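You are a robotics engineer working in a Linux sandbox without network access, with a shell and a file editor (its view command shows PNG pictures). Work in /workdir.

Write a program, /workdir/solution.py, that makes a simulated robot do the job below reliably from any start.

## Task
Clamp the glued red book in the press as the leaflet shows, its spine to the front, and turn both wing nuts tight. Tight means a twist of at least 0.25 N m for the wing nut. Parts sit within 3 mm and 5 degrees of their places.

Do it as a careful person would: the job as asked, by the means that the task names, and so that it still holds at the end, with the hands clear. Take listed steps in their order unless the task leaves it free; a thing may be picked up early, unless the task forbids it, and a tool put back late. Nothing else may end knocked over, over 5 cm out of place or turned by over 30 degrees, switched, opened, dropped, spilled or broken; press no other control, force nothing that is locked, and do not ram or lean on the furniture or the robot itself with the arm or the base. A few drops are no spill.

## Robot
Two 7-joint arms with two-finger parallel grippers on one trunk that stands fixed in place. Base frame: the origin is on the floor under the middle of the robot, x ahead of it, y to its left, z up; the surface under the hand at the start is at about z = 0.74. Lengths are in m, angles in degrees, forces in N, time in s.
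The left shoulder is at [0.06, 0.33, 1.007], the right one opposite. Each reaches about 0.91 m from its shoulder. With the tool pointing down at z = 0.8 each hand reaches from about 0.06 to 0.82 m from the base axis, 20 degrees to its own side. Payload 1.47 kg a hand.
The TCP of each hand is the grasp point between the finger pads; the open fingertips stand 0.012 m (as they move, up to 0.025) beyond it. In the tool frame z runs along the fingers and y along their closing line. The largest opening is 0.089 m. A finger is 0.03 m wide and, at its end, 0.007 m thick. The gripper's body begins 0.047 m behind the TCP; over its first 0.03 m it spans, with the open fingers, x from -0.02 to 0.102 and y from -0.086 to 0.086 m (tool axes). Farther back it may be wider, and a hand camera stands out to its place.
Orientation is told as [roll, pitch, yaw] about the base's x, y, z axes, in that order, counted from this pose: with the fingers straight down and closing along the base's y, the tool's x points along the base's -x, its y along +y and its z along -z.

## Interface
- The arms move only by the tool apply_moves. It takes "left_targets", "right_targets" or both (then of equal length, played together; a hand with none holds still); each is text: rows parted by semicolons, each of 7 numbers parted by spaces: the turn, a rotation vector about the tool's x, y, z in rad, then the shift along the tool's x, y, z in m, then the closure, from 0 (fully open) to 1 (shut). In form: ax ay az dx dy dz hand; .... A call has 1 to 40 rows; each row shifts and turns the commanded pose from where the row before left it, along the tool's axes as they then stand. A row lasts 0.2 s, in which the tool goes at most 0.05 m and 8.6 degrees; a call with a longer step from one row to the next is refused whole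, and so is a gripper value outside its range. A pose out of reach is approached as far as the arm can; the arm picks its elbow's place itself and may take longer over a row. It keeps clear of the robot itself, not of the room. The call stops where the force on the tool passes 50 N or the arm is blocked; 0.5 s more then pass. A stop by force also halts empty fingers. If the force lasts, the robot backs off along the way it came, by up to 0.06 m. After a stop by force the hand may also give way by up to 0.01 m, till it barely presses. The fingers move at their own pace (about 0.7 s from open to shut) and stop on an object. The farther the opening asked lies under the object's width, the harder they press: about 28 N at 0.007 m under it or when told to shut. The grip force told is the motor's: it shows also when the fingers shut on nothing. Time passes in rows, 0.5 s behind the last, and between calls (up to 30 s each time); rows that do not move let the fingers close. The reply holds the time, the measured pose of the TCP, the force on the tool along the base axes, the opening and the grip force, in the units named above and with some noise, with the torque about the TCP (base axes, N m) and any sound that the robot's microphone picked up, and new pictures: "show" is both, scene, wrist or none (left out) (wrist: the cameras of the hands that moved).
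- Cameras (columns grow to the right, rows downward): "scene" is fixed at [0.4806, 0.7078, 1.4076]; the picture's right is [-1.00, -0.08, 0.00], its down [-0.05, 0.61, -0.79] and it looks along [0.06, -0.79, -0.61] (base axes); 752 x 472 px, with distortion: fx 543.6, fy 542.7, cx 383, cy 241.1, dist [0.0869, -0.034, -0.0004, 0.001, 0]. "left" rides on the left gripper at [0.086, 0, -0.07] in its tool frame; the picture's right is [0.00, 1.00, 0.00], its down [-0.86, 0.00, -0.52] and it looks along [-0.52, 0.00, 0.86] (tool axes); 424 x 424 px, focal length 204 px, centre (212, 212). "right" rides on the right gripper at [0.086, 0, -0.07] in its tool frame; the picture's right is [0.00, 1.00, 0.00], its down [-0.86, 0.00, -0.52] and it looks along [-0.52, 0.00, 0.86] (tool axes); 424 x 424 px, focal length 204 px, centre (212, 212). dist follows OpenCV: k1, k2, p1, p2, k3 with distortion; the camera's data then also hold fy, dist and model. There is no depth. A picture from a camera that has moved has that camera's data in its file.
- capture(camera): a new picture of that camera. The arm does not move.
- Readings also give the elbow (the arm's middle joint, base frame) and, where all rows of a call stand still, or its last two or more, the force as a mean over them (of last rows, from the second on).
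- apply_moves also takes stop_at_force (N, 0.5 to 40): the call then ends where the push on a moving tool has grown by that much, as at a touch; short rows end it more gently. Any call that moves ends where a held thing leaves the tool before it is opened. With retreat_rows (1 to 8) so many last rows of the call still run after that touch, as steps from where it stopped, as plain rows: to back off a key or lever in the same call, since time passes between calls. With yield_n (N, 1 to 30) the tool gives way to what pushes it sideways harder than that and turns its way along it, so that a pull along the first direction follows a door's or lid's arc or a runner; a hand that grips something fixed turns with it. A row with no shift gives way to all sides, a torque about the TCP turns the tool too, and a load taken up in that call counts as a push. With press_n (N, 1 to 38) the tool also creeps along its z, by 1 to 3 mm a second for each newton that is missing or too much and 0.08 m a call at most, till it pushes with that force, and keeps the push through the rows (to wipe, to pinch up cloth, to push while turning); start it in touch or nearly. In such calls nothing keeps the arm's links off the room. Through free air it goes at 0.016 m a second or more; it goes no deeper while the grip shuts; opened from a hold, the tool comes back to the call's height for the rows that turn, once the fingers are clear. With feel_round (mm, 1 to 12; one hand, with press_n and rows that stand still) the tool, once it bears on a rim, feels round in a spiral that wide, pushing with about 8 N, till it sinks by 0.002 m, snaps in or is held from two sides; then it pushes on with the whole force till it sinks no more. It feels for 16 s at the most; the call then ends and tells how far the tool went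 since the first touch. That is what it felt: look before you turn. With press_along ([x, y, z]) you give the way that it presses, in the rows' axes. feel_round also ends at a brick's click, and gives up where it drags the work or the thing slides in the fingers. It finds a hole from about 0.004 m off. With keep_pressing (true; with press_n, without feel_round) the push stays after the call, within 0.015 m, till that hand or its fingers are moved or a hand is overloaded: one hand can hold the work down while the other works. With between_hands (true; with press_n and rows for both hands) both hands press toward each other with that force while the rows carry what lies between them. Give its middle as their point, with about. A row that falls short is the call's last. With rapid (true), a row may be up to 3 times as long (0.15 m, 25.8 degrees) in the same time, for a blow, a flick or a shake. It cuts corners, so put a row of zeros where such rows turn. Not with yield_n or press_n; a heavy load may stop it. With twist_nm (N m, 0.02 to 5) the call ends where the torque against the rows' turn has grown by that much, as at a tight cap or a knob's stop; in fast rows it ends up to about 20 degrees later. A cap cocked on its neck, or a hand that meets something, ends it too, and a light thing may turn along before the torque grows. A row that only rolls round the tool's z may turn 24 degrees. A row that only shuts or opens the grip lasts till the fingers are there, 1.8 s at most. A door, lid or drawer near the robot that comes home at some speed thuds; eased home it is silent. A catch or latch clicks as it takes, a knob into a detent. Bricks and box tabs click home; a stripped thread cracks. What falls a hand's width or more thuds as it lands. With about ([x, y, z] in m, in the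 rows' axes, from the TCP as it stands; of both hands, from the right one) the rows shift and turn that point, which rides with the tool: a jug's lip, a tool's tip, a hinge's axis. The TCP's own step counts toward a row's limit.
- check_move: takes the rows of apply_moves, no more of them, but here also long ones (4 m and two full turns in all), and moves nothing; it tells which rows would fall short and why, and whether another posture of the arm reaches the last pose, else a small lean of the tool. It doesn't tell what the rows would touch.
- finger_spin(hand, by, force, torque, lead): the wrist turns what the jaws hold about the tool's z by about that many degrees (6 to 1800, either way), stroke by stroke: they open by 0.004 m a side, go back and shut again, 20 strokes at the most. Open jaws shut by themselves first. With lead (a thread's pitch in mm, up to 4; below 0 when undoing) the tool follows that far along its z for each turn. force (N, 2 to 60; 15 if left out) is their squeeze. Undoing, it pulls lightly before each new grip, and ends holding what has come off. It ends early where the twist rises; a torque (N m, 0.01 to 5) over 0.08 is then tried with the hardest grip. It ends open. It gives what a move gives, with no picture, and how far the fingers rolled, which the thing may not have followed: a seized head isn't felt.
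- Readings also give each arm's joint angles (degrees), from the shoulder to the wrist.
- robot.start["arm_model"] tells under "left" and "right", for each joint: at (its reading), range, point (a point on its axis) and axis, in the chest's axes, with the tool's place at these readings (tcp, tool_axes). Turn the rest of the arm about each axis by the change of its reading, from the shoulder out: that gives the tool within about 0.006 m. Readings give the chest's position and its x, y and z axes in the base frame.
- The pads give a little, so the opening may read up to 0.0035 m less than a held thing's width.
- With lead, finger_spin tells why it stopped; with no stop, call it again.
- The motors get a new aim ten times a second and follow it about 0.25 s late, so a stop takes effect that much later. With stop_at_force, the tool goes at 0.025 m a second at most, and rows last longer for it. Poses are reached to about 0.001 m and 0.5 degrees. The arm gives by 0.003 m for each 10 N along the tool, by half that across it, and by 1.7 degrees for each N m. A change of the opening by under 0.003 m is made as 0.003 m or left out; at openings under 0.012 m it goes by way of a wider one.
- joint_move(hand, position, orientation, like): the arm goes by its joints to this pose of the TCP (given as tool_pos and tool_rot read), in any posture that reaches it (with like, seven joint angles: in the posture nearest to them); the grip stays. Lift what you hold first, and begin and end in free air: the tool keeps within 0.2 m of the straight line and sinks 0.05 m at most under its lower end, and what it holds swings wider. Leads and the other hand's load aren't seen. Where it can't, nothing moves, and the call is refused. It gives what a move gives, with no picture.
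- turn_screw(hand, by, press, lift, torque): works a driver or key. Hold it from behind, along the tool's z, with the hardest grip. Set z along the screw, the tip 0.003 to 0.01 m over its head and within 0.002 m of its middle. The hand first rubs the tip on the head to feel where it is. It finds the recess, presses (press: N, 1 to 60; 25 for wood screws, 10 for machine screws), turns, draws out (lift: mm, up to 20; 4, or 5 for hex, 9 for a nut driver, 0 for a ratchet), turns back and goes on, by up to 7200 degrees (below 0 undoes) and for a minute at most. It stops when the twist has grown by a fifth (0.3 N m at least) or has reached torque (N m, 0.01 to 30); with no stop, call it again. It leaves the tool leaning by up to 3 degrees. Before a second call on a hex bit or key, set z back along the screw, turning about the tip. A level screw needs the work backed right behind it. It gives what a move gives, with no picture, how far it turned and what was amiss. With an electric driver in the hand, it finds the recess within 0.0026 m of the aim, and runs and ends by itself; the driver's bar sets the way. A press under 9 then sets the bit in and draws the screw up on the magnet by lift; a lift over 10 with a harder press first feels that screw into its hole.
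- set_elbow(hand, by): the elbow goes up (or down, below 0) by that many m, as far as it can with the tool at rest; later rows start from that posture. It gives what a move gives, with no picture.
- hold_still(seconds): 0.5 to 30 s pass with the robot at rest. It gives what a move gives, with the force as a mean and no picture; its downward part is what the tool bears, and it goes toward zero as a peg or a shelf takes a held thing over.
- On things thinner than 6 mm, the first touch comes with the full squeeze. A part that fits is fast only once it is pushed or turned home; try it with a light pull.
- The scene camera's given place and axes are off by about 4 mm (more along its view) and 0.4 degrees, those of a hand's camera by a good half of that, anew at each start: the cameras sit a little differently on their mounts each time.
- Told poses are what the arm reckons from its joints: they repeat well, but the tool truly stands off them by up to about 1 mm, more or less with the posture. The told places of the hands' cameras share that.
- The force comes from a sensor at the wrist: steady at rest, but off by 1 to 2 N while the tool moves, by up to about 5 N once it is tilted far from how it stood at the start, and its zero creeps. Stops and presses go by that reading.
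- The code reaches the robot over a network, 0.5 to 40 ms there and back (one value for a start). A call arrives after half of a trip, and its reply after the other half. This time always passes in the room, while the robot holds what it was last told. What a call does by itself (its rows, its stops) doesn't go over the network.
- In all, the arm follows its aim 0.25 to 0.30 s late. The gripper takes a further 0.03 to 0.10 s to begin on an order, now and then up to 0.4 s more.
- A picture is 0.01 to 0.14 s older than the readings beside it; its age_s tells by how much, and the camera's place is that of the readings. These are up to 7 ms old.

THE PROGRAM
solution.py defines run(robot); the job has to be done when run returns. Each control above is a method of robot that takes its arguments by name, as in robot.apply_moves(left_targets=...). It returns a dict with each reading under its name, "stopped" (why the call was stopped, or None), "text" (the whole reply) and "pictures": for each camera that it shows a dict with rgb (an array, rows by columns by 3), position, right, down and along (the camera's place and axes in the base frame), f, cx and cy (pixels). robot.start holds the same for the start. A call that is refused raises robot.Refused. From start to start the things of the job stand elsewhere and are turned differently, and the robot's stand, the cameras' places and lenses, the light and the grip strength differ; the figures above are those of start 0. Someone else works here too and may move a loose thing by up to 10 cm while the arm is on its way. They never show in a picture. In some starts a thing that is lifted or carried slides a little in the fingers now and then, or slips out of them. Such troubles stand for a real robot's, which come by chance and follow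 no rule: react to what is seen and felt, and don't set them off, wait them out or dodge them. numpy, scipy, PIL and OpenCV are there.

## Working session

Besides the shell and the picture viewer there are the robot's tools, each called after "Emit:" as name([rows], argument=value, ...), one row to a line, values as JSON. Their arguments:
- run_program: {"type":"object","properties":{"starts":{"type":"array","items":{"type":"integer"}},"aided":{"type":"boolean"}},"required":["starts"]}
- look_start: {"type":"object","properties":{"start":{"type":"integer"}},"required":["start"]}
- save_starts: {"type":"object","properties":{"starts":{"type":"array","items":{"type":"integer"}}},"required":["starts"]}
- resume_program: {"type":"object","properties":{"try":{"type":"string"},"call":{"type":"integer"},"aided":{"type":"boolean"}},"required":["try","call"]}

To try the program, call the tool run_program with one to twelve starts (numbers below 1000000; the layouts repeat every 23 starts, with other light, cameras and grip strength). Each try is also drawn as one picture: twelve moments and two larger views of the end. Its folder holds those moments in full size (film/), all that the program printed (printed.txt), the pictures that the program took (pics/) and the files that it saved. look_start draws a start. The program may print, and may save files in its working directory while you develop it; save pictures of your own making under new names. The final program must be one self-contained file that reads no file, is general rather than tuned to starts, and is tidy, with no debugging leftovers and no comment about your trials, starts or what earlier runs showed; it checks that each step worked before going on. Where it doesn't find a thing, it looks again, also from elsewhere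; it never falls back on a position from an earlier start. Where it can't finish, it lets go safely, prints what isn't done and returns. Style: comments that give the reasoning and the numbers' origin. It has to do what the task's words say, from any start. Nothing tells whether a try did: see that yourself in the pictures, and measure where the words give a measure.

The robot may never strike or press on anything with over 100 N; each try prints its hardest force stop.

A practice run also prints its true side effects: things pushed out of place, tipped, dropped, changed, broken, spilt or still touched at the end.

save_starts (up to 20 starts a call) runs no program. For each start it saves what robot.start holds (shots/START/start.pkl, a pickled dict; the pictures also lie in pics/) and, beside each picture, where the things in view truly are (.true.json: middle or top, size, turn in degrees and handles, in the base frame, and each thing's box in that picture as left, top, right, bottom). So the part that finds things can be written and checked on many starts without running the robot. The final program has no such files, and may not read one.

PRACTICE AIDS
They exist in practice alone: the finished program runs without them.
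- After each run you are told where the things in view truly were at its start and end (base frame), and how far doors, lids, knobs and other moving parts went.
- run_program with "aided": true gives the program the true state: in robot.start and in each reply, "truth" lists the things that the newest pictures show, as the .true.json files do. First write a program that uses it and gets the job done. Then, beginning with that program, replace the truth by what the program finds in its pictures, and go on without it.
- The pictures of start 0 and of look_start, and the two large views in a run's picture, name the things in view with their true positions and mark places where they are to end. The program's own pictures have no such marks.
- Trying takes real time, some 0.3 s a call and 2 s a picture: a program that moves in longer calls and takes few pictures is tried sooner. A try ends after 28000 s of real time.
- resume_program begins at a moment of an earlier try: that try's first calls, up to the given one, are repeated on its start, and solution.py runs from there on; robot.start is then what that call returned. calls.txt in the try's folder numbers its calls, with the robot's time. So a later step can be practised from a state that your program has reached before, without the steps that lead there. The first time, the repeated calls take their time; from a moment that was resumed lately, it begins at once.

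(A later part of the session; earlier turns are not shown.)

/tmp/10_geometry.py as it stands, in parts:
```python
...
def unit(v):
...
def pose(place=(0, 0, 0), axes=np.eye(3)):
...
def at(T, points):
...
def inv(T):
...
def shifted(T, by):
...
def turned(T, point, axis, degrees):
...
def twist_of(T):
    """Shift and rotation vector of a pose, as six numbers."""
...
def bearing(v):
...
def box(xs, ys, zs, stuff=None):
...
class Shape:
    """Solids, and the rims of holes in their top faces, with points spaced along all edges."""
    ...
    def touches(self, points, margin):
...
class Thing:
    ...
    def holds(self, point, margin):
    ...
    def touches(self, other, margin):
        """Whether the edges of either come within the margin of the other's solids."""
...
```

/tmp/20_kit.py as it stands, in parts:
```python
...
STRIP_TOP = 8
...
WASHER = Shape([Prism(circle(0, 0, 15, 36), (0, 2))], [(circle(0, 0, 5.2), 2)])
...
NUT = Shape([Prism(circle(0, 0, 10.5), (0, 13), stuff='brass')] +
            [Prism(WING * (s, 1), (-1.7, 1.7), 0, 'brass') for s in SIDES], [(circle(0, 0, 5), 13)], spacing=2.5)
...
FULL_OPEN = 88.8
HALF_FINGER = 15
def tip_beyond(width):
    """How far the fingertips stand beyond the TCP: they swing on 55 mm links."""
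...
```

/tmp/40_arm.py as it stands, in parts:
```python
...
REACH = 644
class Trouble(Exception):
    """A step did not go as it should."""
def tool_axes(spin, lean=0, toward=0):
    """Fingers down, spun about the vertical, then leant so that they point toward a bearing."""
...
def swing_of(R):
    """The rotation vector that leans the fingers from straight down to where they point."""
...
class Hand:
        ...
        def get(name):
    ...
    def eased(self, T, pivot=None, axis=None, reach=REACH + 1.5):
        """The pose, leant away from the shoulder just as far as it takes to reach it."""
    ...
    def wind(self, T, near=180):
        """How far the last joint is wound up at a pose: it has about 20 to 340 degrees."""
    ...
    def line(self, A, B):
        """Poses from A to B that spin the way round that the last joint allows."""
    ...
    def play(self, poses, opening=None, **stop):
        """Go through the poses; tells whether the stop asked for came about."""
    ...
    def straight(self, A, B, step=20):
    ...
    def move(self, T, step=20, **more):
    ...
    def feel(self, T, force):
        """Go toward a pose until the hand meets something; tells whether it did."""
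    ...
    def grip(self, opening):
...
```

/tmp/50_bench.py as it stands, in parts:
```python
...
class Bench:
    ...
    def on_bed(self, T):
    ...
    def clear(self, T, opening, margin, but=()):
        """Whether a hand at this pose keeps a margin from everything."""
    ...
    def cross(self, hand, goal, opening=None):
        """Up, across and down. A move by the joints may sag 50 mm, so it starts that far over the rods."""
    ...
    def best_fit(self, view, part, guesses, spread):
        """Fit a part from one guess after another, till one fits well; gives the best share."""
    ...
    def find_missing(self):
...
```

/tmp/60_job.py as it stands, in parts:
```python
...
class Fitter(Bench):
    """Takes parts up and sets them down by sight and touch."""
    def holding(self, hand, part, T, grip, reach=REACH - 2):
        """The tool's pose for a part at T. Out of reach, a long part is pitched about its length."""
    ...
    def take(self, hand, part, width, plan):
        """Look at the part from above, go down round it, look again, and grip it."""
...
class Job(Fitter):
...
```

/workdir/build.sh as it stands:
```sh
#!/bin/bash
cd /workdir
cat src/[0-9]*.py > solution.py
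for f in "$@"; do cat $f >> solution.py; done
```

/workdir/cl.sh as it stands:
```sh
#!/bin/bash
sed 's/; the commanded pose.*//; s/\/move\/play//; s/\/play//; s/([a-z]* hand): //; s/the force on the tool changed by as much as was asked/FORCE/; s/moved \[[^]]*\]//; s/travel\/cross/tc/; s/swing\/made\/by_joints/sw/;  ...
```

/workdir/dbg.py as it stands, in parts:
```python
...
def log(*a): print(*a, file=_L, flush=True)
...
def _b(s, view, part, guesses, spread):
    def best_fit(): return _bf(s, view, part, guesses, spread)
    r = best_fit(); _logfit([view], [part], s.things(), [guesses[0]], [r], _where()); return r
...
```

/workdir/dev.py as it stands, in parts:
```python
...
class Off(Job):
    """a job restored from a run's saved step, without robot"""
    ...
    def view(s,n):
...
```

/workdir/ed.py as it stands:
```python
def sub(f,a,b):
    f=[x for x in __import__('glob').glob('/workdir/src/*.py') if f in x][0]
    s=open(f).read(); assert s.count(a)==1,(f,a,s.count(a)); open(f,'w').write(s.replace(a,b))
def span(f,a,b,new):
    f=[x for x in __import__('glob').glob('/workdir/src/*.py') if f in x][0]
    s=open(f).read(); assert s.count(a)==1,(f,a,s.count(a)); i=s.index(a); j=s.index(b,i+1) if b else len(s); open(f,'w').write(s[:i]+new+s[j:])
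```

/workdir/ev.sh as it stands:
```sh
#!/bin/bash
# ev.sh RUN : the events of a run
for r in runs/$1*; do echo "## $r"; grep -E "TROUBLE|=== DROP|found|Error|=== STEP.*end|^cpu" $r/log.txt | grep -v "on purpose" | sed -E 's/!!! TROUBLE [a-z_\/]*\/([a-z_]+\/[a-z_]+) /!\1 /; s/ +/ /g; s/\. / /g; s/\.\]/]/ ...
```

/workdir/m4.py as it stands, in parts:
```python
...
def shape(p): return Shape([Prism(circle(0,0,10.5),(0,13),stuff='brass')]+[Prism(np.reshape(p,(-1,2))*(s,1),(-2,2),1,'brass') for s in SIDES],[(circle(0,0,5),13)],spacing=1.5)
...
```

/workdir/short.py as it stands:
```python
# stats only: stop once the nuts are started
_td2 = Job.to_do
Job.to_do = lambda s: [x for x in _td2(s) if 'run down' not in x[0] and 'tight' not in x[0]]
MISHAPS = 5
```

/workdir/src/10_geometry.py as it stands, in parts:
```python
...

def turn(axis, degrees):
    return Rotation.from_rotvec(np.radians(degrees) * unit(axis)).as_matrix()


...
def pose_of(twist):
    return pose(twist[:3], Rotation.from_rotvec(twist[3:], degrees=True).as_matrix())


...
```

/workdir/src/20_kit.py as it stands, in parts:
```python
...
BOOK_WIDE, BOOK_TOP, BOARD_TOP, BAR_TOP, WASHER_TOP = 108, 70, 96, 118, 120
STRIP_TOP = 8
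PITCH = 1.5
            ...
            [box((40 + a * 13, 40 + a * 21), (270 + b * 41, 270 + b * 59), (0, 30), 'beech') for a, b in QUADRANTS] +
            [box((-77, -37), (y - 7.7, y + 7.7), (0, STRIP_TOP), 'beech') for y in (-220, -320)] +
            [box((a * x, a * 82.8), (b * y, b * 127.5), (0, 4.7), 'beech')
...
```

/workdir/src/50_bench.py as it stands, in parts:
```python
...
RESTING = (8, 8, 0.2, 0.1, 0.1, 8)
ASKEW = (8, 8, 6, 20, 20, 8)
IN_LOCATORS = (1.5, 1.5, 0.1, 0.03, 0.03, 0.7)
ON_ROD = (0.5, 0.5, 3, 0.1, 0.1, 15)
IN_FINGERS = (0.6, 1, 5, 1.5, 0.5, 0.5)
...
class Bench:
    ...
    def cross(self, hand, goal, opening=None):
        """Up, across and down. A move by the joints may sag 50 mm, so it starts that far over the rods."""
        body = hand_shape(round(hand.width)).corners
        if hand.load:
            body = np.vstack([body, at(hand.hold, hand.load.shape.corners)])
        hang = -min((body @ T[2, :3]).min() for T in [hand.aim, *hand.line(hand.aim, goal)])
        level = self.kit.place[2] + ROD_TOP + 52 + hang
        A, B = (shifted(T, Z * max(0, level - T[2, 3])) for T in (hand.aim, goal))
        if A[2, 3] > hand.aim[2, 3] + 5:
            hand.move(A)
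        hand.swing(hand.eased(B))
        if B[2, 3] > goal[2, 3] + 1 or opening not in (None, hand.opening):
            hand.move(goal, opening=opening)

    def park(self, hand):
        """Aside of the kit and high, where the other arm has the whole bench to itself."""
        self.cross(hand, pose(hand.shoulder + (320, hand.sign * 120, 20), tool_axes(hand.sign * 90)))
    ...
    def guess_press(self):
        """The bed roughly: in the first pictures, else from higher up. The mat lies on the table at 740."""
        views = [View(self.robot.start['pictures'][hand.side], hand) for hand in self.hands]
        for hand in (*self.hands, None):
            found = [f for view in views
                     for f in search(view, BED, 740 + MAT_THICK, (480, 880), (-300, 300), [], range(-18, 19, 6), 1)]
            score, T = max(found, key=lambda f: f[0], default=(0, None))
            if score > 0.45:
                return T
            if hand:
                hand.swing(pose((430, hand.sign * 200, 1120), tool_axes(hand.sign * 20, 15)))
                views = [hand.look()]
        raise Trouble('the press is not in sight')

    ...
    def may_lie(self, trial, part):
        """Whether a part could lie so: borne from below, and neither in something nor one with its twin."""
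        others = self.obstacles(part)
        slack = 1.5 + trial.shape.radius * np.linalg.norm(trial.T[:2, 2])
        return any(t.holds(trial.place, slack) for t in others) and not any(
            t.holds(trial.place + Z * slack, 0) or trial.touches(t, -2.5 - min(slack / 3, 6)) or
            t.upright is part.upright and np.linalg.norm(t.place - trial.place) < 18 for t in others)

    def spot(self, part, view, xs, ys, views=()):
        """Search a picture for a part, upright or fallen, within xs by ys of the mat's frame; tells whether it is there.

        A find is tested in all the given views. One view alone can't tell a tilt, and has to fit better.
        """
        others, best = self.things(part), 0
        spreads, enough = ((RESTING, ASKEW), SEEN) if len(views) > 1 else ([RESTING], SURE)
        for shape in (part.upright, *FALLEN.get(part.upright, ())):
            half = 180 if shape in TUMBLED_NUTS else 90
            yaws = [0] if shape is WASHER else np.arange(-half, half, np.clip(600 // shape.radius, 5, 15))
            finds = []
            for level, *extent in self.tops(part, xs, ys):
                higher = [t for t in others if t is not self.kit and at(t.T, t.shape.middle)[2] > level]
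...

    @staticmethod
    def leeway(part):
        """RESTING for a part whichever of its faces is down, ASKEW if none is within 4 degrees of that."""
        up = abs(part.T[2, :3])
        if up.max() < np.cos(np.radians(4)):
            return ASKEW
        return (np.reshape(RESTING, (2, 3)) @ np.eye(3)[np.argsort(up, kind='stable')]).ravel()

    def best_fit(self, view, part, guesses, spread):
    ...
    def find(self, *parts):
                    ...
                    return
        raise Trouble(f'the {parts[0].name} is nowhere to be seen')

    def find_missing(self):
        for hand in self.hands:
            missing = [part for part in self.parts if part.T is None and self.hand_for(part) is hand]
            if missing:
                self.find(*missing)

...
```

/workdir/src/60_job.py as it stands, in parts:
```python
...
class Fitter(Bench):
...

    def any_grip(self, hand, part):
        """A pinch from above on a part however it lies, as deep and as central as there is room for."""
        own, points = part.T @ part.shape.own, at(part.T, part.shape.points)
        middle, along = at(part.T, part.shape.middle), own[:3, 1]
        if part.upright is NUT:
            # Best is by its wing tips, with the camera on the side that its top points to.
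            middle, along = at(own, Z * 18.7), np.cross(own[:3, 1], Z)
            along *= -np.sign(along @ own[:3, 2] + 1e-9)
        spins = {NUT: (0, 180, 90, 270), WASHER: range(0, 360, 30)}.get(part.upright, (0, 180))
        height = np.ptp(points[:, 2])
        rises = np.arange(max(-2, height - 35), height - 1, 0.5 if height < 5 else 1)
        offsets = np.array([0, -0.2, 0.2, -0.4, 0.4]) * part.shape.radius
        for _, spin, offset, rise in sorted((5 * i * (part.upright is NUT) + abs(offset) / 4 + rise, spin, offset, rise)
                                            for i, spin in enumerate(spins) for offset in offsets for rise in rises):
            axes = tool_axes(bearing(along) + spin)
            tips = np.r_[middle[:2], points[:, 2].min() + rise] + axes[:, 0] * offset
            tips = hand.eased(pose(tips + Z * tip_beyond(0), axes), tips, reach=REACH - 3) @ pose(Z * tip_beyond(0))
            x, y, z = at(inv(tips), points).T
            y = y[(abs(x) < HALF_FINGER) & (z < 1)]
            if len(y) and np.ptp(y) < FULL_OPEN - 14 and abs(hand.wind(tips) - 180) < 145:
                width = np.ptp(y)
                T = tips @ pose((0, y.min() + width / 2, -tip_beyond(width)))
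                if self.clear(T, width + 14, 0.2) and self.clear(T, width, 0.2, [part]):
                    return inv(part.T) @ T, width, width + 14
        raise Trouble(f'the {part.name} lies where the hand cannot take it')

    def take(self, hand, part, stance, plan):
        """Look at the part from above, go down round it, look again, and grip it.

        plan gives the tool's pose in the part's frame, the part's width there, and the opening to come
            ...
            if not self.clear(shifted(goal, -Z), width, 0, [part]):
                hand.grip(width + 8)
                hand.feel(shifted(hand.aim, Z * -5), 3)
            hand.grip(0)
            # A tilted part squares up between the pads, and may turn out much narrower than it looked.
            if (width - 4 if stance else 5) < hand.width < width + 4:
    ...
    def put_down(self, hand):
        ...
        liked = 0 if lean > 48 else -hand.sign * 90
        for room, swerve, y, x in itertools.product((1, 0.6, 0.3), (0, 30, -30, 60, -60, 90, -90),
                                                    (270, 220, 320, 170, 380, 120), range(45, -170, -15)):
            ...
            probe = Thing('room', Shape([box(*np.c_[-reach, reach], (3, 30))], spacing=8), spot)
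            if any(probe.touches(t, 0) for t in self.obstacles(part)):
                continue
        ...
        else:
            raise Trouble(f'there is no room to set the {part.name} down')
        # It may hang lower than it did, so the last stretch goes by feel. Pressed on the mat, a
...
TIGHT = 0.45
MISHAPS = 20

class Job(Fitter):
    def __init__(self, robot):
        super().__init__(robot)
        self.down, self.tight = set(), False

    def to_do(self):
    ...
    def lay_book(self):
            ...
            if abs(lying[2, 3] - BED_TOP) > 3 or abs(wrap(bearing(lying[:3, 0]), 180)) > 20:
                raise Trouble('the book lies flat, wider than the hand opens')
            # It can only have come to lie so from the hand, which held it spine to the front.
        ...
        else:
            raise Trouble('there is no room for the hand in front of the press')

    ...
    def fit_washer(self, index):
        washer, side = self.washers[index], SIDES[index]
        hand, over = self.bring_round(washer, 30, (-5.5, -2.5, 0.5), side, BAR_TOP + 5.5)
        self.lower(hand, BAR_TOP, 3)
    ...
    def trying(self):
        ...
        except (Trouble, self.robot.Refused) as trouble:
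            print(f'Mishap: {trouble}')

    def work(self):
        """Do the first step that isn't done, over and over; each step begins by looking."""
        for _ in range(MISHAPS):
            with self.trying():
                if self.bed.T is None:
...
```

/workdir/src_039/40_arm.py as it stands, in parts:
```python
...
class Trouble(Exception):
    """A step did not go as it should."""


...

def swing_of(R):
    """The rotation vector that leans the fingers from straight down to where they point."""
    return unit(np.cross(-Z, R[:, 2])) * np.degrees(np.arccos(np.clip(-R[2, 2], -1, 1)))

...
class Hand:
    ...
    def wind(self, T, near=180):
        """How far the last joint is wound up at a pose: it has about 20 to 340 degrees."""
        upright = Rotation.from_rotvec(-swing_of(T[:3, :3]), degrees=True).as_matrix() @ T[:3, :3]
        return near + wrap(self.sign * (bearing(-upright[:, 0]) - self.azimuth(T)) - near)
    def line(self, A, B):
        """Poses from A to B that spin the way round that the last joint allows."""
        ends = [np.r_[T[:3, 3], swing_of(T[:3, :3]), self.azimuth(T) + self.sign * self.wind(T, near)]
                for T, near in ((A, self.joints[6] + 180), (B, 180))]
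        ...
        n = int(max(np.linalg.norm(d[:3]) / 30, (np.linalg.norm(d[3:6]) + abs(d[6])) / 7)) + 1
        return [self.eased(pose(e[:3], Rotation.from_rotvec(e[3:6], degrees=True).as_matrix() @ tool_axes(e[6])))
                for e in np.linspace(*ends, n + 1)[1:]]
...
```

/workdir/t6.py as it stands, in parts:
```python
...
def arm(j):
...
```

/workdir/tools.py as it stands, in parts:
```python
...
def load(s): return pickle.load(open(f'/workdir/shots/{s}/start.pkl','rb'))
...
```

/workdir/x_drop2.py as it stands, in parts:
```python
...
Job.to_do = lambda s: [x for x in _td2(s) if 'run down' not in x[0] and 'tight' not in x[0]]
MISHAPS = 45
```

```bash
cd /workdir; sed -n '/washer could not be/,$p' runs/040_start210/log.txt | ./cl.sh | grep -v "look_from\|found.*tilt 0/0" | sed 's/q\[.*\]//' | sed -n 4,30p; grep -h -A3 "take/grip.* w3[78]\." runs/03[78]*/log.txt | ./cl.sh | grep -v "fit@\|^--" | sed 's/q\[.*\]//' | head -24
```

```text
=== STEP 520 left washer on its rod
522 828s ook_from/tc/sw r [-150.1 -290.3 206.5] w66.3 F[-0.1 0.6 -0.6] Tz-0.01 
526 833s ook_from/tc/sw r [-109.9 -379.7 205.1] w88.3 F[-0.9 -0.2 -1. ] Tz-0.06 
=== STEP 528 left washer on its rod
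529 840s und/take/tc/sw r [ -94.8 -146. 202.6] w88.3 F[-0.5 1.1 -1.3] Tz-0.08 
530 842s er/take/tc r [ -95.1 -145.4 89.5] w54.3 F[-1.2 0.4 -1.8] Tz-0.07 
 fit@532 round/take/stayed/follow washer share 0.91 onbed [ -92. -143.5 -0.3 0. -0.1 -59.5] est-true [-0.8 -1. 0.3] tilt 0 yaw -63.0
533 846s work/fit_washer/take r [ -95.1 -145.6 29.7] w54.3 F[-0.9 1.1 -1.5] Tz-0.13 
 fit@535 round/take/stayed/follow washer share 0.92 onbed [ -92. -143.4 -0.3 0. -0.1 -59.2] est-true [-0.8 -1. 0.4] tilt 0 yaw -63.0
536 848s work/fit_washer/take/grip r [ -95.4 -145.6 29.5] w38.4 F[-0.7 0.5 -1.4] Tz-0.06 
537 849s fit_washer/take/feel r [ -95.1 -145.9 28. ] w38.4 F[-1. 0.7 -1.1] Tz-0.08  stopped in row 3 FORCE
538 850s work/fit_washer/take/grip r [ -95.5 -145.4 29.9] w0.0 F[-1.9 0.4 2.8] Tz-0.08 
539 852s work/fit_washer/take/grip r [ -95.3 -145.8 30. ] w54.3 F[-0.7 0.8 -1.4] Tz-0.08 
540 855s er/take/tc r [ -95.7 -145.7 207.5] w54.3 F[-0.9 0.7 -1.2] Tz-0.09 
541 855s und/take/tc/sw r [ -95.3 -145.9 207.4] w54.3 F[-0.8 0.8 -1.3] Tz-0.08 
542 857s er/take/tc r [ -94.8 -145.1 89.7] w54.3 F[-0.9 0.7 -1.4] Tz-0.09 
 fit@544 round/take/stayed/follow washer share 0.91 onbed [ -89.5 -142. -0.3 0. -0.1 -59.2] est-true [-0.2 -1.5 0.4] tilt 0 yaw -63.0
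545 861s work/fit_washer/take r [ -92.8 -144.8 28.6] w54.3 F[-1. 0.5 -1.6] Tz-0.06 
 fit@547 round/take/stayed/follow washer share 0.94 onbed [ -89.6 -142.2 -0.2 0. -0.1 -59.8] est-true [-0.4 -1.7 0.4] tilt 0 yaw -63.0
548 863s work/fit_washer/take/grip r [ -92.5 -144.5 29.5] w38.4 F[-0.6 0.9 -1.5] Tz-0.08 
549 864s fit_washer/take/feel r [ -92.4 -144.8 27.9] w38.4 F[-0.6 0.9 -1.4] Tz-0.08  stopped in row 2 FORCE
550 865s work/fit_washer/take/grip r [ -92. -144.6 29.9] w0.0 F[-0.8 0.7 2.2] Tz-0.07 
551 866s work/fit_washer/take/grip r [ -92.7 -144.8 28. ] w53.6 F[-1. 0.9 -1.5] Tz-0.10 
552 869s er/take/tc r [ -92.4 -144.2 207.6] w53.6 F[-0.4 0.8 -1.6] Tz-0.07 
553 870s und/take/tc/sw r [ -92.5 -144. 207.7] w53.6 F[-0.8 0.9 -1.5] Tz-0.09 
554 872s er/take/tc r [ -92.7 -144.5 88.8] w54.0 F[-0.9 0.6 -1.2] Tz-0.07 
 fit@556 round/take/stayed/follow washer share 0.94 onbed [ -85.5 -142.5 -0.2 0. -0.1 -59.8] est-true [-0.3 -1.1 0.5] tilt 0 yaw -63.0
120 188s fit_washer/take/grip r [ -16.1 -197. 28.4] w38.1 F[0.2 0. 0.3] Tz0.01 
121 190s fit_washer/take/feel r [ -16.2 -196.9 27.2] w38.1 F[ 0.2 -0.2 0.4] Tz0.04  stopped in row 3 FORCE
122 191s fit_washer/take/grip r [ -16.3 -197. 27.6] w28.5 F[ 0.1 -0.7 1.3] Tz0.05 
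123 192s move r [ -16.2 -198. 97.1] w28.5 F[ 0.2 -0.2 0.3] Tz0.03 
178 269s fit_washer/take/grip r [ -17.2 -201. 28.4] w38.1 F[0. 0. 0.3] Tz0.02 
179 270s fit_washer/take/feel r [ -17.4 -201.1 27.2] w38.1 F[0. 0.1 0.9] Tz0.01  stopped in row 3 FORCE
180 271s fit_washer/take/grip r [ -17.4 -201.2 27.6] w28.5 F[-0.2 -0.4 1.6] Tz0.01 
181 272s move r [ -17.9 -200.7 97. ] w28.5 F[-0.2 -0.2 -0.1] Tz0.03 
230 341s fit_washer/take/grip r [-114.4 -270.2 29.4] w38.1 F[-0.2 -0.2 1.3] Tz0.00 
231 342s fit_washer/take/feel r [-114.5 -270.2 29.4] w38.1 F[-0.4 0. 1. ] Tz0.01  stopped in row 2 FORCE
232 343s fit_washer/take/grip r [-114.5 -270.3 29.9] w28.5 F[-0.4 -0.3 1.9] Tz0.00 
233 345s move r [-114.3 -269.6 98.7] w28.5 F[ 0.1 -0.2 0. ] Tz0.03 
276 411s fit_washer/take/grip r [ -16.5 -199.1 28.3] w38.1 F[0.1 0.1 0.2] Tz0.01 
277 412s fit_washer/take/feel r [ -16.5 -199.3 27.3] w38.1 F[-0.1 -0.1 0.5] Tz0.04  stopped in row 2 FORCE
278 413s fit_washer/take/grip r [ -16.5 -199.4 27.7] w28.5 F[ 0.1 -0.4 1.5] Tz-0.01 
279 414s move r [ -16.7 -198.9 97.6] w28.5 F[0. 0. 0.1] Tz0.00 
```

```bash
cd /workdir; grep -B7 -A2 "washer slipped" runs/040_start210/log.txt | ./cl.sh | sed 's/q\[[^]]*\]//'; grep "washer slipped" -A60 runs/040_start210/log.txt | grep "found\|TROUBLE" | head
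```

```text
 fit@568 round/take/stayed/follow washer share 0.94 onbed [ -85.3 -142.3 -0.1 0. -0.1 -49.9] est-true [-0.1 -1.8 0.5] tilt 0 yaw -59.0
569 892s work/fit_washer/take r [ -88.8 -145.1 29.4] w54.3 F[-0.9 0.6 -1.2] Tz-0.08 
 fit@571 round/take/stayed/follow washer share 0.94 onbed [ -85.5 -142. -0.1 0. -0.1 -49.4] est-true [-0.3 -1.5 0.6] tilt 0 yaw -59.0
572 894s work/fit_washer/take/grip r [ -88.7 -145.3 29.5] w38.4 F[-1. 0.7 -1.3] Tz-0.10 
573 895s fit_washer/take/feel r [ -88.7 -145.6 28.1] w38.4 F[-1.1 0.5 -1.3] Tz-0.09  stopped in row 2 FORCE
574 896s work/fit_washer/take/grip r [ -88.7 -145.6 28.6] w28.9 F[-1. 1.2 -0.1] Tz-0.11 
575 898s work/fit_washer/bring_round r [ -89.2 -146. 163.5] w0.0 F[-1.5 1.4 -1. ] Tz-0.19  heard: thud stopped in row 8 the held thing left the to
!!! TROUBLE work/fit_washer/arrive the washer slipped out of the fingers
577 900s work/back_off/grip r [ -89.3 -146.3 163.5] w12.0 F[-0.9 0.9 -1.4] Tz-0.12 
578 902s work/back_off r [-104.1 -158.7 186.4] w12.0 F[-0.7 0.9 -1.7] Tz-0.09 
!!! TROUBLE work/fit_washer/bring_round/move/play/arrive the washer slipped out of the fingers
    found wing nut up [-138. -415.   13.] tilt 0/0 err [-0.6 -1.2 -0.2] true tilt 0
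    found wing nut up [-121. -286.   13.] tilt 0/0 err [-0.6 -0.9 -0.2] true tilt 0
    found washer up [ -57. -220.    9.] tilt 0/0 err [-0.  -0.9  0.2] true tilt 0
    found washer up [-179.  241.    1.] tilt 0/0 err [-122.3  459.1   -7.7] true tilt 0
!!! TROUBLE work/fit_washer/bring_round/take/take/any_grip the washer lies where the hand cannot take it
    found wing nut up [-138. -415.   13.] tilt 0/0 err [-0.7 -1.3 -0.2] true tilt 0
    found wing nut up [-121. -286.   13.] tilt 0/0 err [-0.5 -0.9 -0.2] true tilt 0
    found washer up [-180.  241.    0.] tilt 10/10 err [-180.3  135.5 -118.5] true tilt 0
!!! TROUBLE work/fit_washer/bring_round/take/take/any_grip the washer lies where the hand cannot take it
```

```bash
cd /workdir; python3 - <<'E'
from ed import *
span('60_', '    def any_grip(self', '    def take(self', '''    def any_grip(self, hand, part):
        """A pinch from above on a part however it lies, as deep and as central as there is room for."""
        points, middle, along = at(part.T, part.shape.points), at(part.T, part.shape.middle), part.T[:3, 1]
        # The fingers go in square to the face that is uppermost.
        face = part.T[:3, np.argmax(abs(part.T[2, :3]))]
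        slant, spins = swing_of(np.c_[X, Y, -face * np.sign(face[2])]), range(0, 360, 30 if part.shape is WASHER else 180)
        if part.upright is NUT:
            # A nut has no faces. Best is by its wing tips, with the camera on the side that its top points to.
            own = part.T @ part.shape.own
            middle, along = at(own, Z * 18.7), np.cross(own[:3, 1], Z)
            along, slant, spins = -along * np.sign(along @ own[:3, 2] + 1e-9), 0 * Z, (0, 180, 90, 270)
        options = []
        for (rank, spin), offset in itertools.product(enumerate(spins), (0, -0.2, 0.2, -0.4, 0.4)):
            axes = rotation(slant) @ tool_axes(bearing(rotation(-slant) @ along) + spin)
            centre = middle + axes[:, 0] * offset * part.shape.radius
            frame = hand.eased(pose(centre - axes[:, 2] * 35, axes), centre, reach=REACH)
            _, y, z = (local := at(inv(frame), points))[abs(local[:, 0]) < HALF_FINGER].T
            cost = 5 * rank * (part.upright is NUT) + 15 * abs(offset) + 60 * abs(frame[:3, 1] @ axes[:, 2])
            for depth in np.arange(min(5, 0.6 * np.ptp(z)), min(35, np.ptp(z) + 2), 0.5):
                width = np.ptp(across := y[z < z.min() + depth + 1])
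                if 6 < width < FULL_OPEN - 14 and abs(hand.wind(frame) - 180) < 145:
                    T = frame @ pose((0, across.min() + width / 2, z.min() + depth - tip_beyond(width)))
                    options.append((cost - depth, T, width))
        for _, T, width in sorted(options, key=lambda o: o[0]):
            if self.clear(T, width + 14, 0.2) and self.clear(T, width, 0.2, [part]):
                return inv(part.T) @ T, width, width + 14
        raise DeadEnd(f'the {part.name} lies where the hand cannot take it')

''')
sub('60_', """                hand.grip(width + 8)
                hand.feel(shifted(hand.aim, Z * -5), 3)
""", """                hand.grip(width + 8)
                hand.feel(shifted(hand.aim, Z * -5), 3)
                hand.move(shifted(hand.aim, -Z))
""")
sub('60_', "(-5.5, -2.5, 0.5)", "(-5.5, -2.5)")
span('60_', "        for room, swerve, y, x in itertools", "            if any(probe.touches", '''        # A washer goes on one of its strips, where the fingers get past its rim.
        places = ([(STRIP_X, y, STRIP_TOP) for y in STRIP_YS] if part.shape is WASHER else
                  [(x, hand.sign * y, 0) for y in (270, 220, 320, 170, 380, 120) for x in range(45, -170, -15)])
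        for room, swerve, place in itertools.product((1, 0.6, 0.3), (0, 30, -30, 60, -60, 90, -90), places):
            spot = self.kit.T @ pose(place, turn(Z, liked + swerve + 90))
            extent = part.upright.high[:2].clip(16) + np.multiply((35, 20), room)
            probe = Thing('room', Shape([box(*np.c_[-extent, extent], (1, 30))], spacing=8), spot)
''')
sub('20_', "STRIP_TOP = 8", "STRIP_X, STRIP_YS, STRIP_TOP = -57, (-220, -320), 8")
sub('20_', "[box((-77, -37), (y - 7.7, y + 7.7), (0, STRIP_TOP), 'beech') for y in (-220, -320)]", "[box((STRIP_X - 20, STRIP_X + 20), (y - 7.7, y + 7.7), (0, STRIP_TOP), 'beech') for y in STRIP_YS]")
sub('10_', """def turn(axis, degrees):
    return Rotation.from_rotvec(np.radians(degrees) * unit(axis)).as_matrix()
""", """def rotation(vector):
    return Rotation.from_rotvec(vector, degrees=True).as_matrix()


def turn(axis, degrees):
    return rotation(degrees * unit(axis))
""")
sub('10_', "Rotation.from_rotvec(twist[3:], degrees=True).as_matrix())", "rotation(twist[3:]))")
sub('40_', "Rotation.from_rotvec(-swing_of(T[:3, :3]), degrees=True).as_matrix() @", "rotation(-swing_of(T[:3, :3])) @")
sub('40_', "Rotation.from_rotvec(e[3:6], degrees=True).as_matrix() @", "rotation(e[3:6]) @")
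sub('40_', '''    """A step did not go as it should."""
''', '''    """A step did not go as it should. Its weight counts toward giving up."""
    weight = 1


class DeadEnd(Trouble):
    """Trouble that another go is unlikely to cure."""
    weight = 10
''')
sub('50_', "raise Trouble('the press is not in sight')", "raise DeadEnd('the press is not in sight')")
sub('50_', "raise Trouble(f'the {parts[0].name} is nowhere", "raise DeadEnd(f'the {parts[0].name} is nowhere")
sub('60_', "raise Trouble(f'there is no room to set", "raise DeadEnd(f'there is no room to set")
sub('60_', "raise Trouble('the book lies flat", "raise DeadEnd('the book lies flat")
sub('60_', "raise Trouble('there is no room for the hand", "raise DeadEnd('there is no room for the hand")
sub('50_', """    def find_missing(self):
        for hand in self.hands:
""", """    def find_missing(self):
        # The right side goes first: as long as the bar is unknown, a stretch of it passes for the fence.
        for hand in (self.right, self.left):
""")
span('50_', "        slack = 1.5 + trial.shape.radius", "    def spot(", '''        slack = 1.5 + trial.shape.radius * np.linalg.norm(trial.T[:2, 2])
        raised = Thing(part.name, trial.shape, shifted(trial.T, Z * 3))
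        return any(t.holds(trial.place, slack) for t in others) and not any(
            t.holds(trial.place + Z * slack, 0) or raised.touches(t, -min(1.5 + slack / 3, 7)) or
            t.upright is part.upright and np.linalg.norm(t.place - trial.place) < 18 for t in others)

''')
span('50_', '    def leeway(part):', '    def best_fit(', '''    def leeway(part):
        """How far a known part may be off, whichever of its faces is down."""
        up = abs(part.T[2, :3])
        spread = RESTING if up.max() > np.cos(np.radians(1.5)) else PROPPED
        return (np.reshape(spread, (2, 3)) @ np.eye(3)[np.argsort(up, kind='stable')]).ravel()

''')
sub('50_', "ASKEW = (8, 8, 6, 20, 20, 8)\n", "ASKEW = (8, 8, 6, 20, 20, 8)\nPROPPED = (8, 8, 1, 2.5, 2.5, 8)\n")
sub('50_', """        if A[2, 3] > hand.aim[2, 3] + 5:
            hand.move(A)
""", """        if A[2, 3] > hand.aim[2, 3] + 5:
            stops = [hand.aim, A]
            # A load from near the table's front edge is brought in over the mat once it clears the parts there.
            inward = X * (self.kit.place[0] - 130 - hand.load.place[0] if hand.load else 0)
            if inward[0] > 10 and A[2, 3] > hand.aim[2, 3] + 70:
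                stops[1:] = shifted(hand.aim, Z * 35), shifted(hand.aim, Z * 60 + inward), shifted(A, inward)
            hand.play([T for leg in zip(stops, stops[1:]) for T in hand.straight(*leg)])
""")
sub('60_', "MISHAPS = 20", "PATIENCE = 20")
sub('60_', "        self.down, self.tight = set(), False\n", "        self.down, self.tight, self.mishaps = set(), False, 0\n")
sub('60_', """            print(f'Mishap: {trouble}')
""", """            print(f'Mishap: {trouble}')
            self.mishaps += getattr(trouble, 'weight', 2)
""")
sub('60_', "        for _ in range(MISHAPS):\n", "        while self.mishaps < PATIENCE:\n")
E
sed -i 's/MISHAPS = 45/PATIENCE = 20/; s/    raise Trouble(.dropped on purpose.)/    s.mishaps -= 1; raise Trouble("dropped on purpose")/' x_drop2.py; sed -i 's/MISHAPS = 5/PATIENCE = 12/' short.py
./build.sh; python3 t6.py 039_start205 | sed 's/  */ /g'; python3 - <<'E'
from t6 import *
for run,step,vs in (('039_start206',47,(52,55)),('040_start211',52,(57,60))):
    j=Off(run,step);arm(j); V=[j.view(n) for n in vs]
    for p in (j.book,j.board,j.fence): print(j.spot(p,V[0],(-300,150),(-520,520),V),end=' ')
    print(twist_of(j.on_bed(p.T)))
    j.parts=[p]+j.parts[:3]+j.parts[4:]; t=time.time()
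    g,w,o=j.any_grip(j.left,p); T=p.T@g; print(w,twist_of(g),j.on_bed(T)[:3,3]+T[:3,2]*tip_beyond(w),swing_of(T[:3,:3]),time.time()-t)
E
```

```text
039_start205 [735.66 16.34 749. ]
book w24 z70.7 wind 94 lean 0 -> [-60. 380. 30.] 60 144 2.0
pressing w65 z10.9 wind 82 lean 0 -> [-75. 270. 30.] 0 94 0.1
cross ba w38 z0.6 wind 275 lean 0 -> [ 30. -320. 30.] -180 92 0.1
fence w8 z0.8 wind 107 lean 0 -> [-165. 120. 30.] 30 141 1.5
wing nut w52 z0.5 wind 194 lean 0 -> [-135. -220. 30.] 90 103 0.1
wing nut w52 z0.5 wind 246 lean 0 -> [-135. -320. 30.] 90 93 0.1
washer w30 z6.5 wind 191 lean 0 -> [ -57. -220. 40.] 90 101 0.1
washer w30 z6.4 wind 183 lean 0 -> [ -57. -320. 40.] 90 92 0.0
True True True [-188.45  332.33    3.06   -3.5   -14.36  -27.53]Traceback (most recent call last):
  File "<stdin>", line 7, in <module>
  File "/workdir/solution.py", line 988, in any_grip
    raise DeadEnd(f'the {part.name} lies where the hand cannot take it')
solution.DeadEnd: the fence lies where the hand cannot take it
```

```bash
cd /workdir; python3 - <<'E'
from ed import *
span('60_', '    def any_grip(self', '        for _, T, width in sorted(options', '''    def any_grip(self, hand, part):
        """A pinch from above on a part however it lies, as deep, central and square as there is room for."""
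        points, middle, along = at(part.T, part.shape.points), at(part.T, part.shape.middle), part.T[:3, 1]
        face = part.T[:3, np.argmax(abs(part.T[2, :3]))]
        spins = range(0, 360, 30 if part.shape is WASHER else 180)
        if part.upright is NUT:
            # Best is by its wing tips, with the camera on the side that its top points to.
            own = part.T @ part.shape.own
            middle, along, face, spins = at(own, Z * 18.7), np.cross(own[:3, 1], Z), Z, (0, 180, 90, 270)
            along = -along * np.sign(along @ own[:3, 2] + 1e-9)
        square = swing_of(-face * np.sign(face[2]))
        slants = np.linspace(square, 0 * square, int(np.linalg.norm(square) / 7 + 1.5))
        options = []
        for (rank, spin), slant, offset in itertools.product(enumerate(spins), slants, (0, -0.2, 0.2, -0.4, 0.4)):
            axes = rotation(slant) @ tool_axes(bearing(rotation(-slant) @ along) + spin)
            centre = middle + axes[:, 0] * offset * part.shape.radius
            frame = hand.eased(pose(centre - axes[:, 2] * 35, axes), centre, reach=REACH)
            x, y, z = at(inv(frame), points).T
            y, z = y[abs(x) < HALF_FINGER], z[abs(x) < HALF_FINGER]
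            cost = 5 * rank * (part.upright is NUT) + 15 * abs(offset) + 40 * abs(frame[:3, 1] @ face)
            for depth in np.arange(min(5, 0.6 * np.ptp(z)), min(35, np.ptp(z) + 2), 0.5):
                # What the pads would meet has to be the part's body, not just one raised edge of it.
                met = y[z < z.min() + depth + 1]
                width, aside = np.ptp(met), (met.min() + met.max()) / 2
                if 6 < width < FULL_OPEN - 14 and abs(aside) < 7 and abs(hand.wind(frame) - 180) < 145:
                    options.append((cost - depth, frame @ pose((0, aside, z.min() + depth - tip_beyond(width))), width))
''')
sub('40_', '''def swing_of(R):
    """The rotation vector that leans the fingers from straight down to where they point."""
    return unit(np.cross(-Z, R[:, 2])) * np.degrees(np.arccos(np.clip(-R[2, 2], -1, 1)))''', '''def swing_of(way):
    """The rotation vector that leans the fingers from straight down till they point this way."""
    return unit(np.cross(-Z, way)) * np.degrees(np.arccos(np.clip(-way[2], -1, 1)))''')
sub('40_', "rotation(-swing_of(T[:3, :3]))", "rotation(-swing_of(T[:3, 2]))")
sub('40_', "swing_of(T[:3, :3]), self.azimuth", "swing_of(T[:3, 2]), self.azimuth")
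E
sed -i 's/swing_of(T\[:3,:3\])/swing_of(T[:3,2])/' t6.py
./build.sh; python3 t6.py 039_start205 | sed 's/  */ /g'; python3 - <<'E'
from t6 import *
for run,step,vs in (('039_start206',47,(52,55)),('040_start211',52,(57,60))):
    j=Off(run,step);arm(j); V=[j.view(n) for n in vs]
    for p in (j.book,j.board,j.fence): print(j.spot(p,V[0],(-300,150),(-520,520),V),end=' ')
    print(twist_of(j.on_bed(p.T)))
    t=time.time()
    g,w,o=j.any_grip(j.left,p); T=p.T@g; print(w,twist_of(g),j.on_bed(T)[:3,3]+T[:3,2]*tip_beyond(w),swing_of(T[:3,2]),time.time()-t)
E
```

```text
039_start205 [735.66 16.34 749. ]
book w24 z70.7 wind 94 lean 0 -> [-60. 380. 30.] 60 144 1.5
pressing w36 z11.3 wind 81 lean 0 -> [-75. 270. 30.] 0 94 0.1
cross ba w38 z0.6 wind 275 lean 0 -> [ 30. -320. 30.] -180 92 0.1
fence w8 z0.8 wind 107 lean 0 -> [-165. 120. 30.] 30 141 1.3
wing nut w52 z0.5 wind 194 lean 0 -> [-135. -220. 30.] 90 103 0.1
wing nut w52 z0.5 wind 246 lean 0 -> [-135. -320. 30.] 90 93 0.1
washer w30 z6.5 wind 191 lean 0 -> [ -57. -220. 40.] 90 101 0.1
washer w30 z6.4 wind 183 lean 0 -> [ -57. -320. 40.] 90 92 0.0
True True True [-188.45  332.33    3.06   -3.5   -14.36  -27.53]
32.755882712371374 [   2.98   -0.01   27.36  123.53 -123.53   -7.89] [-189.28  332.71    5.94] [-3.41 -6.43  0.  ] 0.1419847011566162
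True True True [-226.23  270.35   -7.92   -1.02   60.09   -0.09]
32.98089336360931 [-21.86  -0.17  21.83 -80.28  79.81 -61.2 ] [-211.89  270.57   -1.8 ] [ -0.3  -14.93   0.  ] 0.12530803680419922
```

```bash
cd /workdir; python3 - <<'E'
from ed import *
span('60_', '            for depth in np.arange(min(5', '        for _, T, width in sorted(options', '''            bite = min(3, np.ptp(z) / 2)
            for tips in z.min() + np.arange(bite + 0.1, min(35, np.ptp(z) + 2), 0.5):
                # Both pads have to get a bite of the part's body, not just meet one raised edge of it.
                met, bitten = y[z < tips + 1], y[z < tips - bite]
                width, aside = np.ptp(met), (met.min() + met.max()) / 2
                if max(6, width - 4) < np.ptp(bitten) < FULL_OPEN - 18 and abs(aside) < 7 and abs(hand.wind(frame) - 180) < 145:
                    options.append((cost - tips + z.min(), frame @ pose((0, aside, tips - tip_beyond(width))), width))
''')
E
cat > x_drop2.py <<'E'
# experiment: let parts fall on the way, then let the real recovery run
import random
_DROPS = {'fence': 3, 'book': 0, 'pressing board': 0, 'cross bar': 0, 'washer': 2, 'wing nut': 2}
_present = Fitter.present; _count = {}; _rnd = random.Random()
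def _p(s, hand, seat, within):
    part = hand.load; _rnd.seed(int(s.kit.place[0] * 1e3) + _S['n'])
    if _count.get(part, 0) >= _DROPS[part.name]:
        def present(): return _present(s, hand, seat, within)
        return present()
    _count[part] = _count.get(part, 0) + 1
    goal = s.holding(hand, part, s.bed.T @ seat, inv(hand.hold)); lift = []
    class Got(Exception): pass
    def play(poses, *a, **k): lift.extend(poses); raise Got
    hand.play = play
    try: s.cross(hand, goal)
    except Got: del hand.play
    if _rnd.random() < 0.75:
        k = _rnd.randrange(2, len(lift)); T = lift[k - 1]; how = f'lift {k}/{len(lift)}'
        hand.play(lift[:k] + hand.straight(T, turned(T, T[:3, 3], np.array([_rnd.gauss(0, 1), _rnd.gauss(0, 1), 0]), _rnd.uniform(0, 12))))
    else:
        hand.play(lift); way = hand.line(hand.aim, shifted(goal, Z * (lift[-1][2, 3] - goal[2, 3]))); k = int(len(way) * _rnd.uniform(0.1, 0.6)) + 1
        hand.play(way[:k]); how = f'swing {k}/{len(way)}'
    log('=== DROP', _S['n'], part.name, how, s.on_bed(part.T)[:3, 3])
    hand.load = part.T = None; hand.grip(hand.width + 20)
    s.mishaps -= 1; raise Trouble("dropped on purpose")
Fitter.present = _p
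_td2 = Job.to_do
Job.to_do = lambda s: [x for x in _td2(s) if 'run down' not in x[0] and 'tight' not in x[0]]
E
cat >> dbg.py <<'E'
import builtins
def print(*a, **k):
    if 'file' in k or not str(a[0]).startswith('Mishap'): builtins.print(*a, **k)
E
./build.sh; python3 t6.py 039_start205 | sed 's/  */ /g' | head -7; python3 - <<'E'
from t6 import *
for run,step,vs in (('039_start206',47,(52,55)),('040_start211',52,(57,60))):
    j=Off(run,step);arm(j); V=[j.view(n) for n in vs]
    for p in (j.book,j.board,j.fence): j.spot(p,V[0],(-300,150),(-520,520),V)
    t=time.time()
    g,w,o=j.any_grip(j.left,p); T=p.T@g; print(w,j.on_bed(T)[:3,3]+T[:3,2]*tip_beyond(w),swing_of(T[:3,2]),time.time()-t)
E
./build.sh dbg.py x_drop2.py
```

```text
039_start205 [735.66 16.34 749. ]
book w24 z70.6 wind 94 lean 0 -> [-60. 380. 30.] 60 144 1.7
pressing w36 z11.2 wind 81 lean 0 -> [-75. 270. 30.] 0 94 0.1
cross ba w38 z0.5 wind 275 lean 0 -> [ 30. -320. 30.] -180 92 0.1
fence w8 z0.7 wind 107 lean 0 -> [-165. 120. 30.] 30 141 1.3
wing nut w52 z0.4 wind 194 lean 0 -> [-135. -220. 30.] 90 103 0.1
wing nut w52 z0.4 wind 246 lean 0 -> [-135. -320. 30.] 90 93 0.1
32.00000000003041 [-189.26  332.7     6.34] [ -6.83 -12.86   0.  ] 0.08139753341674805
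Traceback (most recent call last):
  File "<stdin>", line 6, in <module>
  File "/workdir/solution.py", line 992, in any_grip
    raise DeadEnd(f'the {part.name} lies where the hand cannot take it')
solution.DeadEnd: the fence lies where the hand cannot take it
```

Emit:
run_program(starts=[213,214], aided=true)

```text
start 213: the program ran to its end; ended at 493 s after 325 calls; force stops 0; side effects: none; picture: runs/041_start213/film.png
truly, at the start (base frame, m): fence strip middle [0.535, 0.14, 0.765], turned 92.0 degrees; glued book middle [0.725, 0.185, 0.803], turned 0.0 degrees; pressing board middle [0.605, 0.185, 0.762], turned -90.0 degrees; cross bar middle [0.715, -0.365, 0.76], turned -90.0 degrees; washer middle [0.628, -0.305, 0.758], turned -90.0 degrees; washer middle [0.628, -0.405, 0.758], turned -90.0 degrees; wing nut middle [0.545, -0.305, 0.762], turned -90.0 degrees; wing nut middle [0.535, -0.495, 0.762], turned 122.0 degrees; press kit board middle [0.63, -0.085, 0.759], turned -90.0 degrees; book press bed middle [0.685, -0.085, 0.814], turned -90.0 degrees
truly, at the end (base frame, m): fence strip middle [0.799, -0.087, 0.744], turned -90.0 degrees; glued book middle [0.681, -0.086, 0.807], turned 0.0 degrees; pressing board middle [0.605, 0.185, 0.762], turned -90.0 degrees; cross bar middle [0.715, -0.365, 0.76], turned -90.0 degrees; washer middle [0.628, -0.305, 0.758], turned -90.0 degrees; washer middle [0.628, -0.405, 0.758], turned -90.0 degrees; wing nut middle [0.545, -0.305, 0.762], turned -90.0 degrees; wing nut middle [0.535, -0.495, 0.762], turned 122.0 degrees
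Not done: book on the bed, pressing board on the book, cross bar on the rods, left washer on its rod, right washer on its rod, left wing nut on its rod, right wing nut on its rod

start 214: the program ran to its end; ended at 1085 s after 691 calls; force stops 0; side effects: none; picture: runs/041_start214/film.png
truly, at the start (base frame, m): fence strip middle [0.558, 0.385, 0.765], turned -90.0 degrees; glued book middle [0.775, 0.385, 0.803], turned 0.0 degrees; pressing board middle [0.665, 0.395, 0.762], turned -179.0 degrees; cross bar middle [0.765, -0.165, 0.76], turned -90.0 degrees; washer middle [0.678, -0.105, 0.758], turned -90.0 degrees; washer middle [0.678, -0.205, 0.758], turned -90.0 degrees; wing nut middle [0.579, -0.133, 0.762], turned -68.0 degrees; wing nut middle [0.559, -0.281, 0.762], turned -27.0 degrees; press kit board middle [0.68, 0.115, 0.759], turned -90.0 degrees; book press bed middle [0.735, 0.115, 0.814], turned -90.0 degrees
truly, at the end (base frame, m): fence strip middle [0.788, 0.115, 0.799], turned -90.0 degrees; glued book middle [0.73, 0.115, 0.807], turned 172.0 degrees; pressing board middle [0.736, 0.115, 0.832], turned 90.0 degrees; cross bar middle [0.736, 0.115, 0.856], turned -90.0 degrees; washer middle [0.703, -0.08, 0.75], turned -179.0 degrees; washer middle [0.735, 0.221, 0.868], turned 115.0 degrees; wing nut middle [0.579, -0.133, 0.762], turned -68.0 degrees; wing nut middle [0.559, -0.281, 0.762], turned -27.0 degrees
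Not done: right washer on its rod, left wing nut on its rod, right wing nut on its rod
```

```bash
cd /workdir; ./ev.sh 041 | grep -v "found.* up .*tilt 0/0" | uniq | head -70
```

```text
## runs/041_start213
=== DROP 47 fence swing 2/10 [-93.3 180 181.6]
=== DROP 91 fence lift 4/10 [-87.8 48.9 72.3]
 found fence fallen [-114 47 4] tilt 0/90 err [-0.6 1.2 -0.5] true tilt 90
=== DROP 112 fence lift 2/10 [-114.4 45.5 37.2]
 found fence fallen [-115 45 4] tilt 0/90 err [-0.7 1.8 -0.5] true tilt 90
!confirm/inspect the book is not seen at its place
!find/find the book is nowhere to be seen
 found NONE book [(array([-3.8, -2.8, 58.5]), 90)]
!find/find the book is nowhere to be seen
cpu 76.17338993599999
## runs/041_start214
=== DROP 49 fence lift 3/13 [-155.1 270.9 44.3]
 found fence up [-149 271 25] tilt 15/15 err [3.3 0.7 7.6] true tilt 13
 found fence up [-149 270 32] tilt 23/23 err [ 4 -0.3 14.6] true tilt 14
 found fence up [-151 271 14] tilt 8/8 err [ 1.2 0.9 -3 ] true tilt 14
!take/any_grip the fence lies where the hand cannot take it
 found fence up [-149 273 30] tilt 19/19 err [ 3.7 2.1 13.1] true tilt 14
 found fence up [-148 271 36] tilt 10/10 err [ 4.7 0.4 18.4] true tilt 14
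 found fence up [-149 274 31] tilt 20/20 err [ 3.9 3.6 14.3] true tilt 14
 found fence up [-149 270 31] tilt 24/24 err [ 3.9 -0.8 13.7] true tilt 14
!take/take the fence could not be gripped
 found fence up [-153 270 14] tilt 14/14 err [ 0 -0.1 -3.1] true tilt 14
!bring_long/take the fence lay awkwardly and is set down anew
=== DROP 216 fence lift 8/10 [-136.2 116.7 144.8]
 found fence fallen [-154 117 4] tilt 0/90 err [ 0 1 -1.1] true tilt 90
!play/arrive the fence slipped out of the fingers
!play/arrive the cross bar slipped out of the fingers
=== DROP 399 washer lift 7/9 [ -55.9 -315.9 147.1]
=== DROP 420 washer lift 5/9 [ -58.3 -218.5 105.1]
!!! TROUBLE work/fit_washer the washer missed its rod
=== DROP 503 washer lift 5/9 [ -57.8 -219.4 107 ]
!take/take the washer could not be gripped
 found washer up [ -58 -198 6] tilt 18/18 err [-1.2 1 0.3] true tilt 16
!bring_round/take the washer lay awkwardly and is set down anew
=== DROP 639 washer swing 1/4 [ -50.6 -196.6 186.1]
!bring_round/take the washer lay awkwardly and is set down anew
!by_joints/arrive the washer slipped out of the fingers
!bring_round/take the washer lay awkwardly and is set down anew
!by_joints/arrive the washer slipped out of the fingers
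cpu 136.984430905
```

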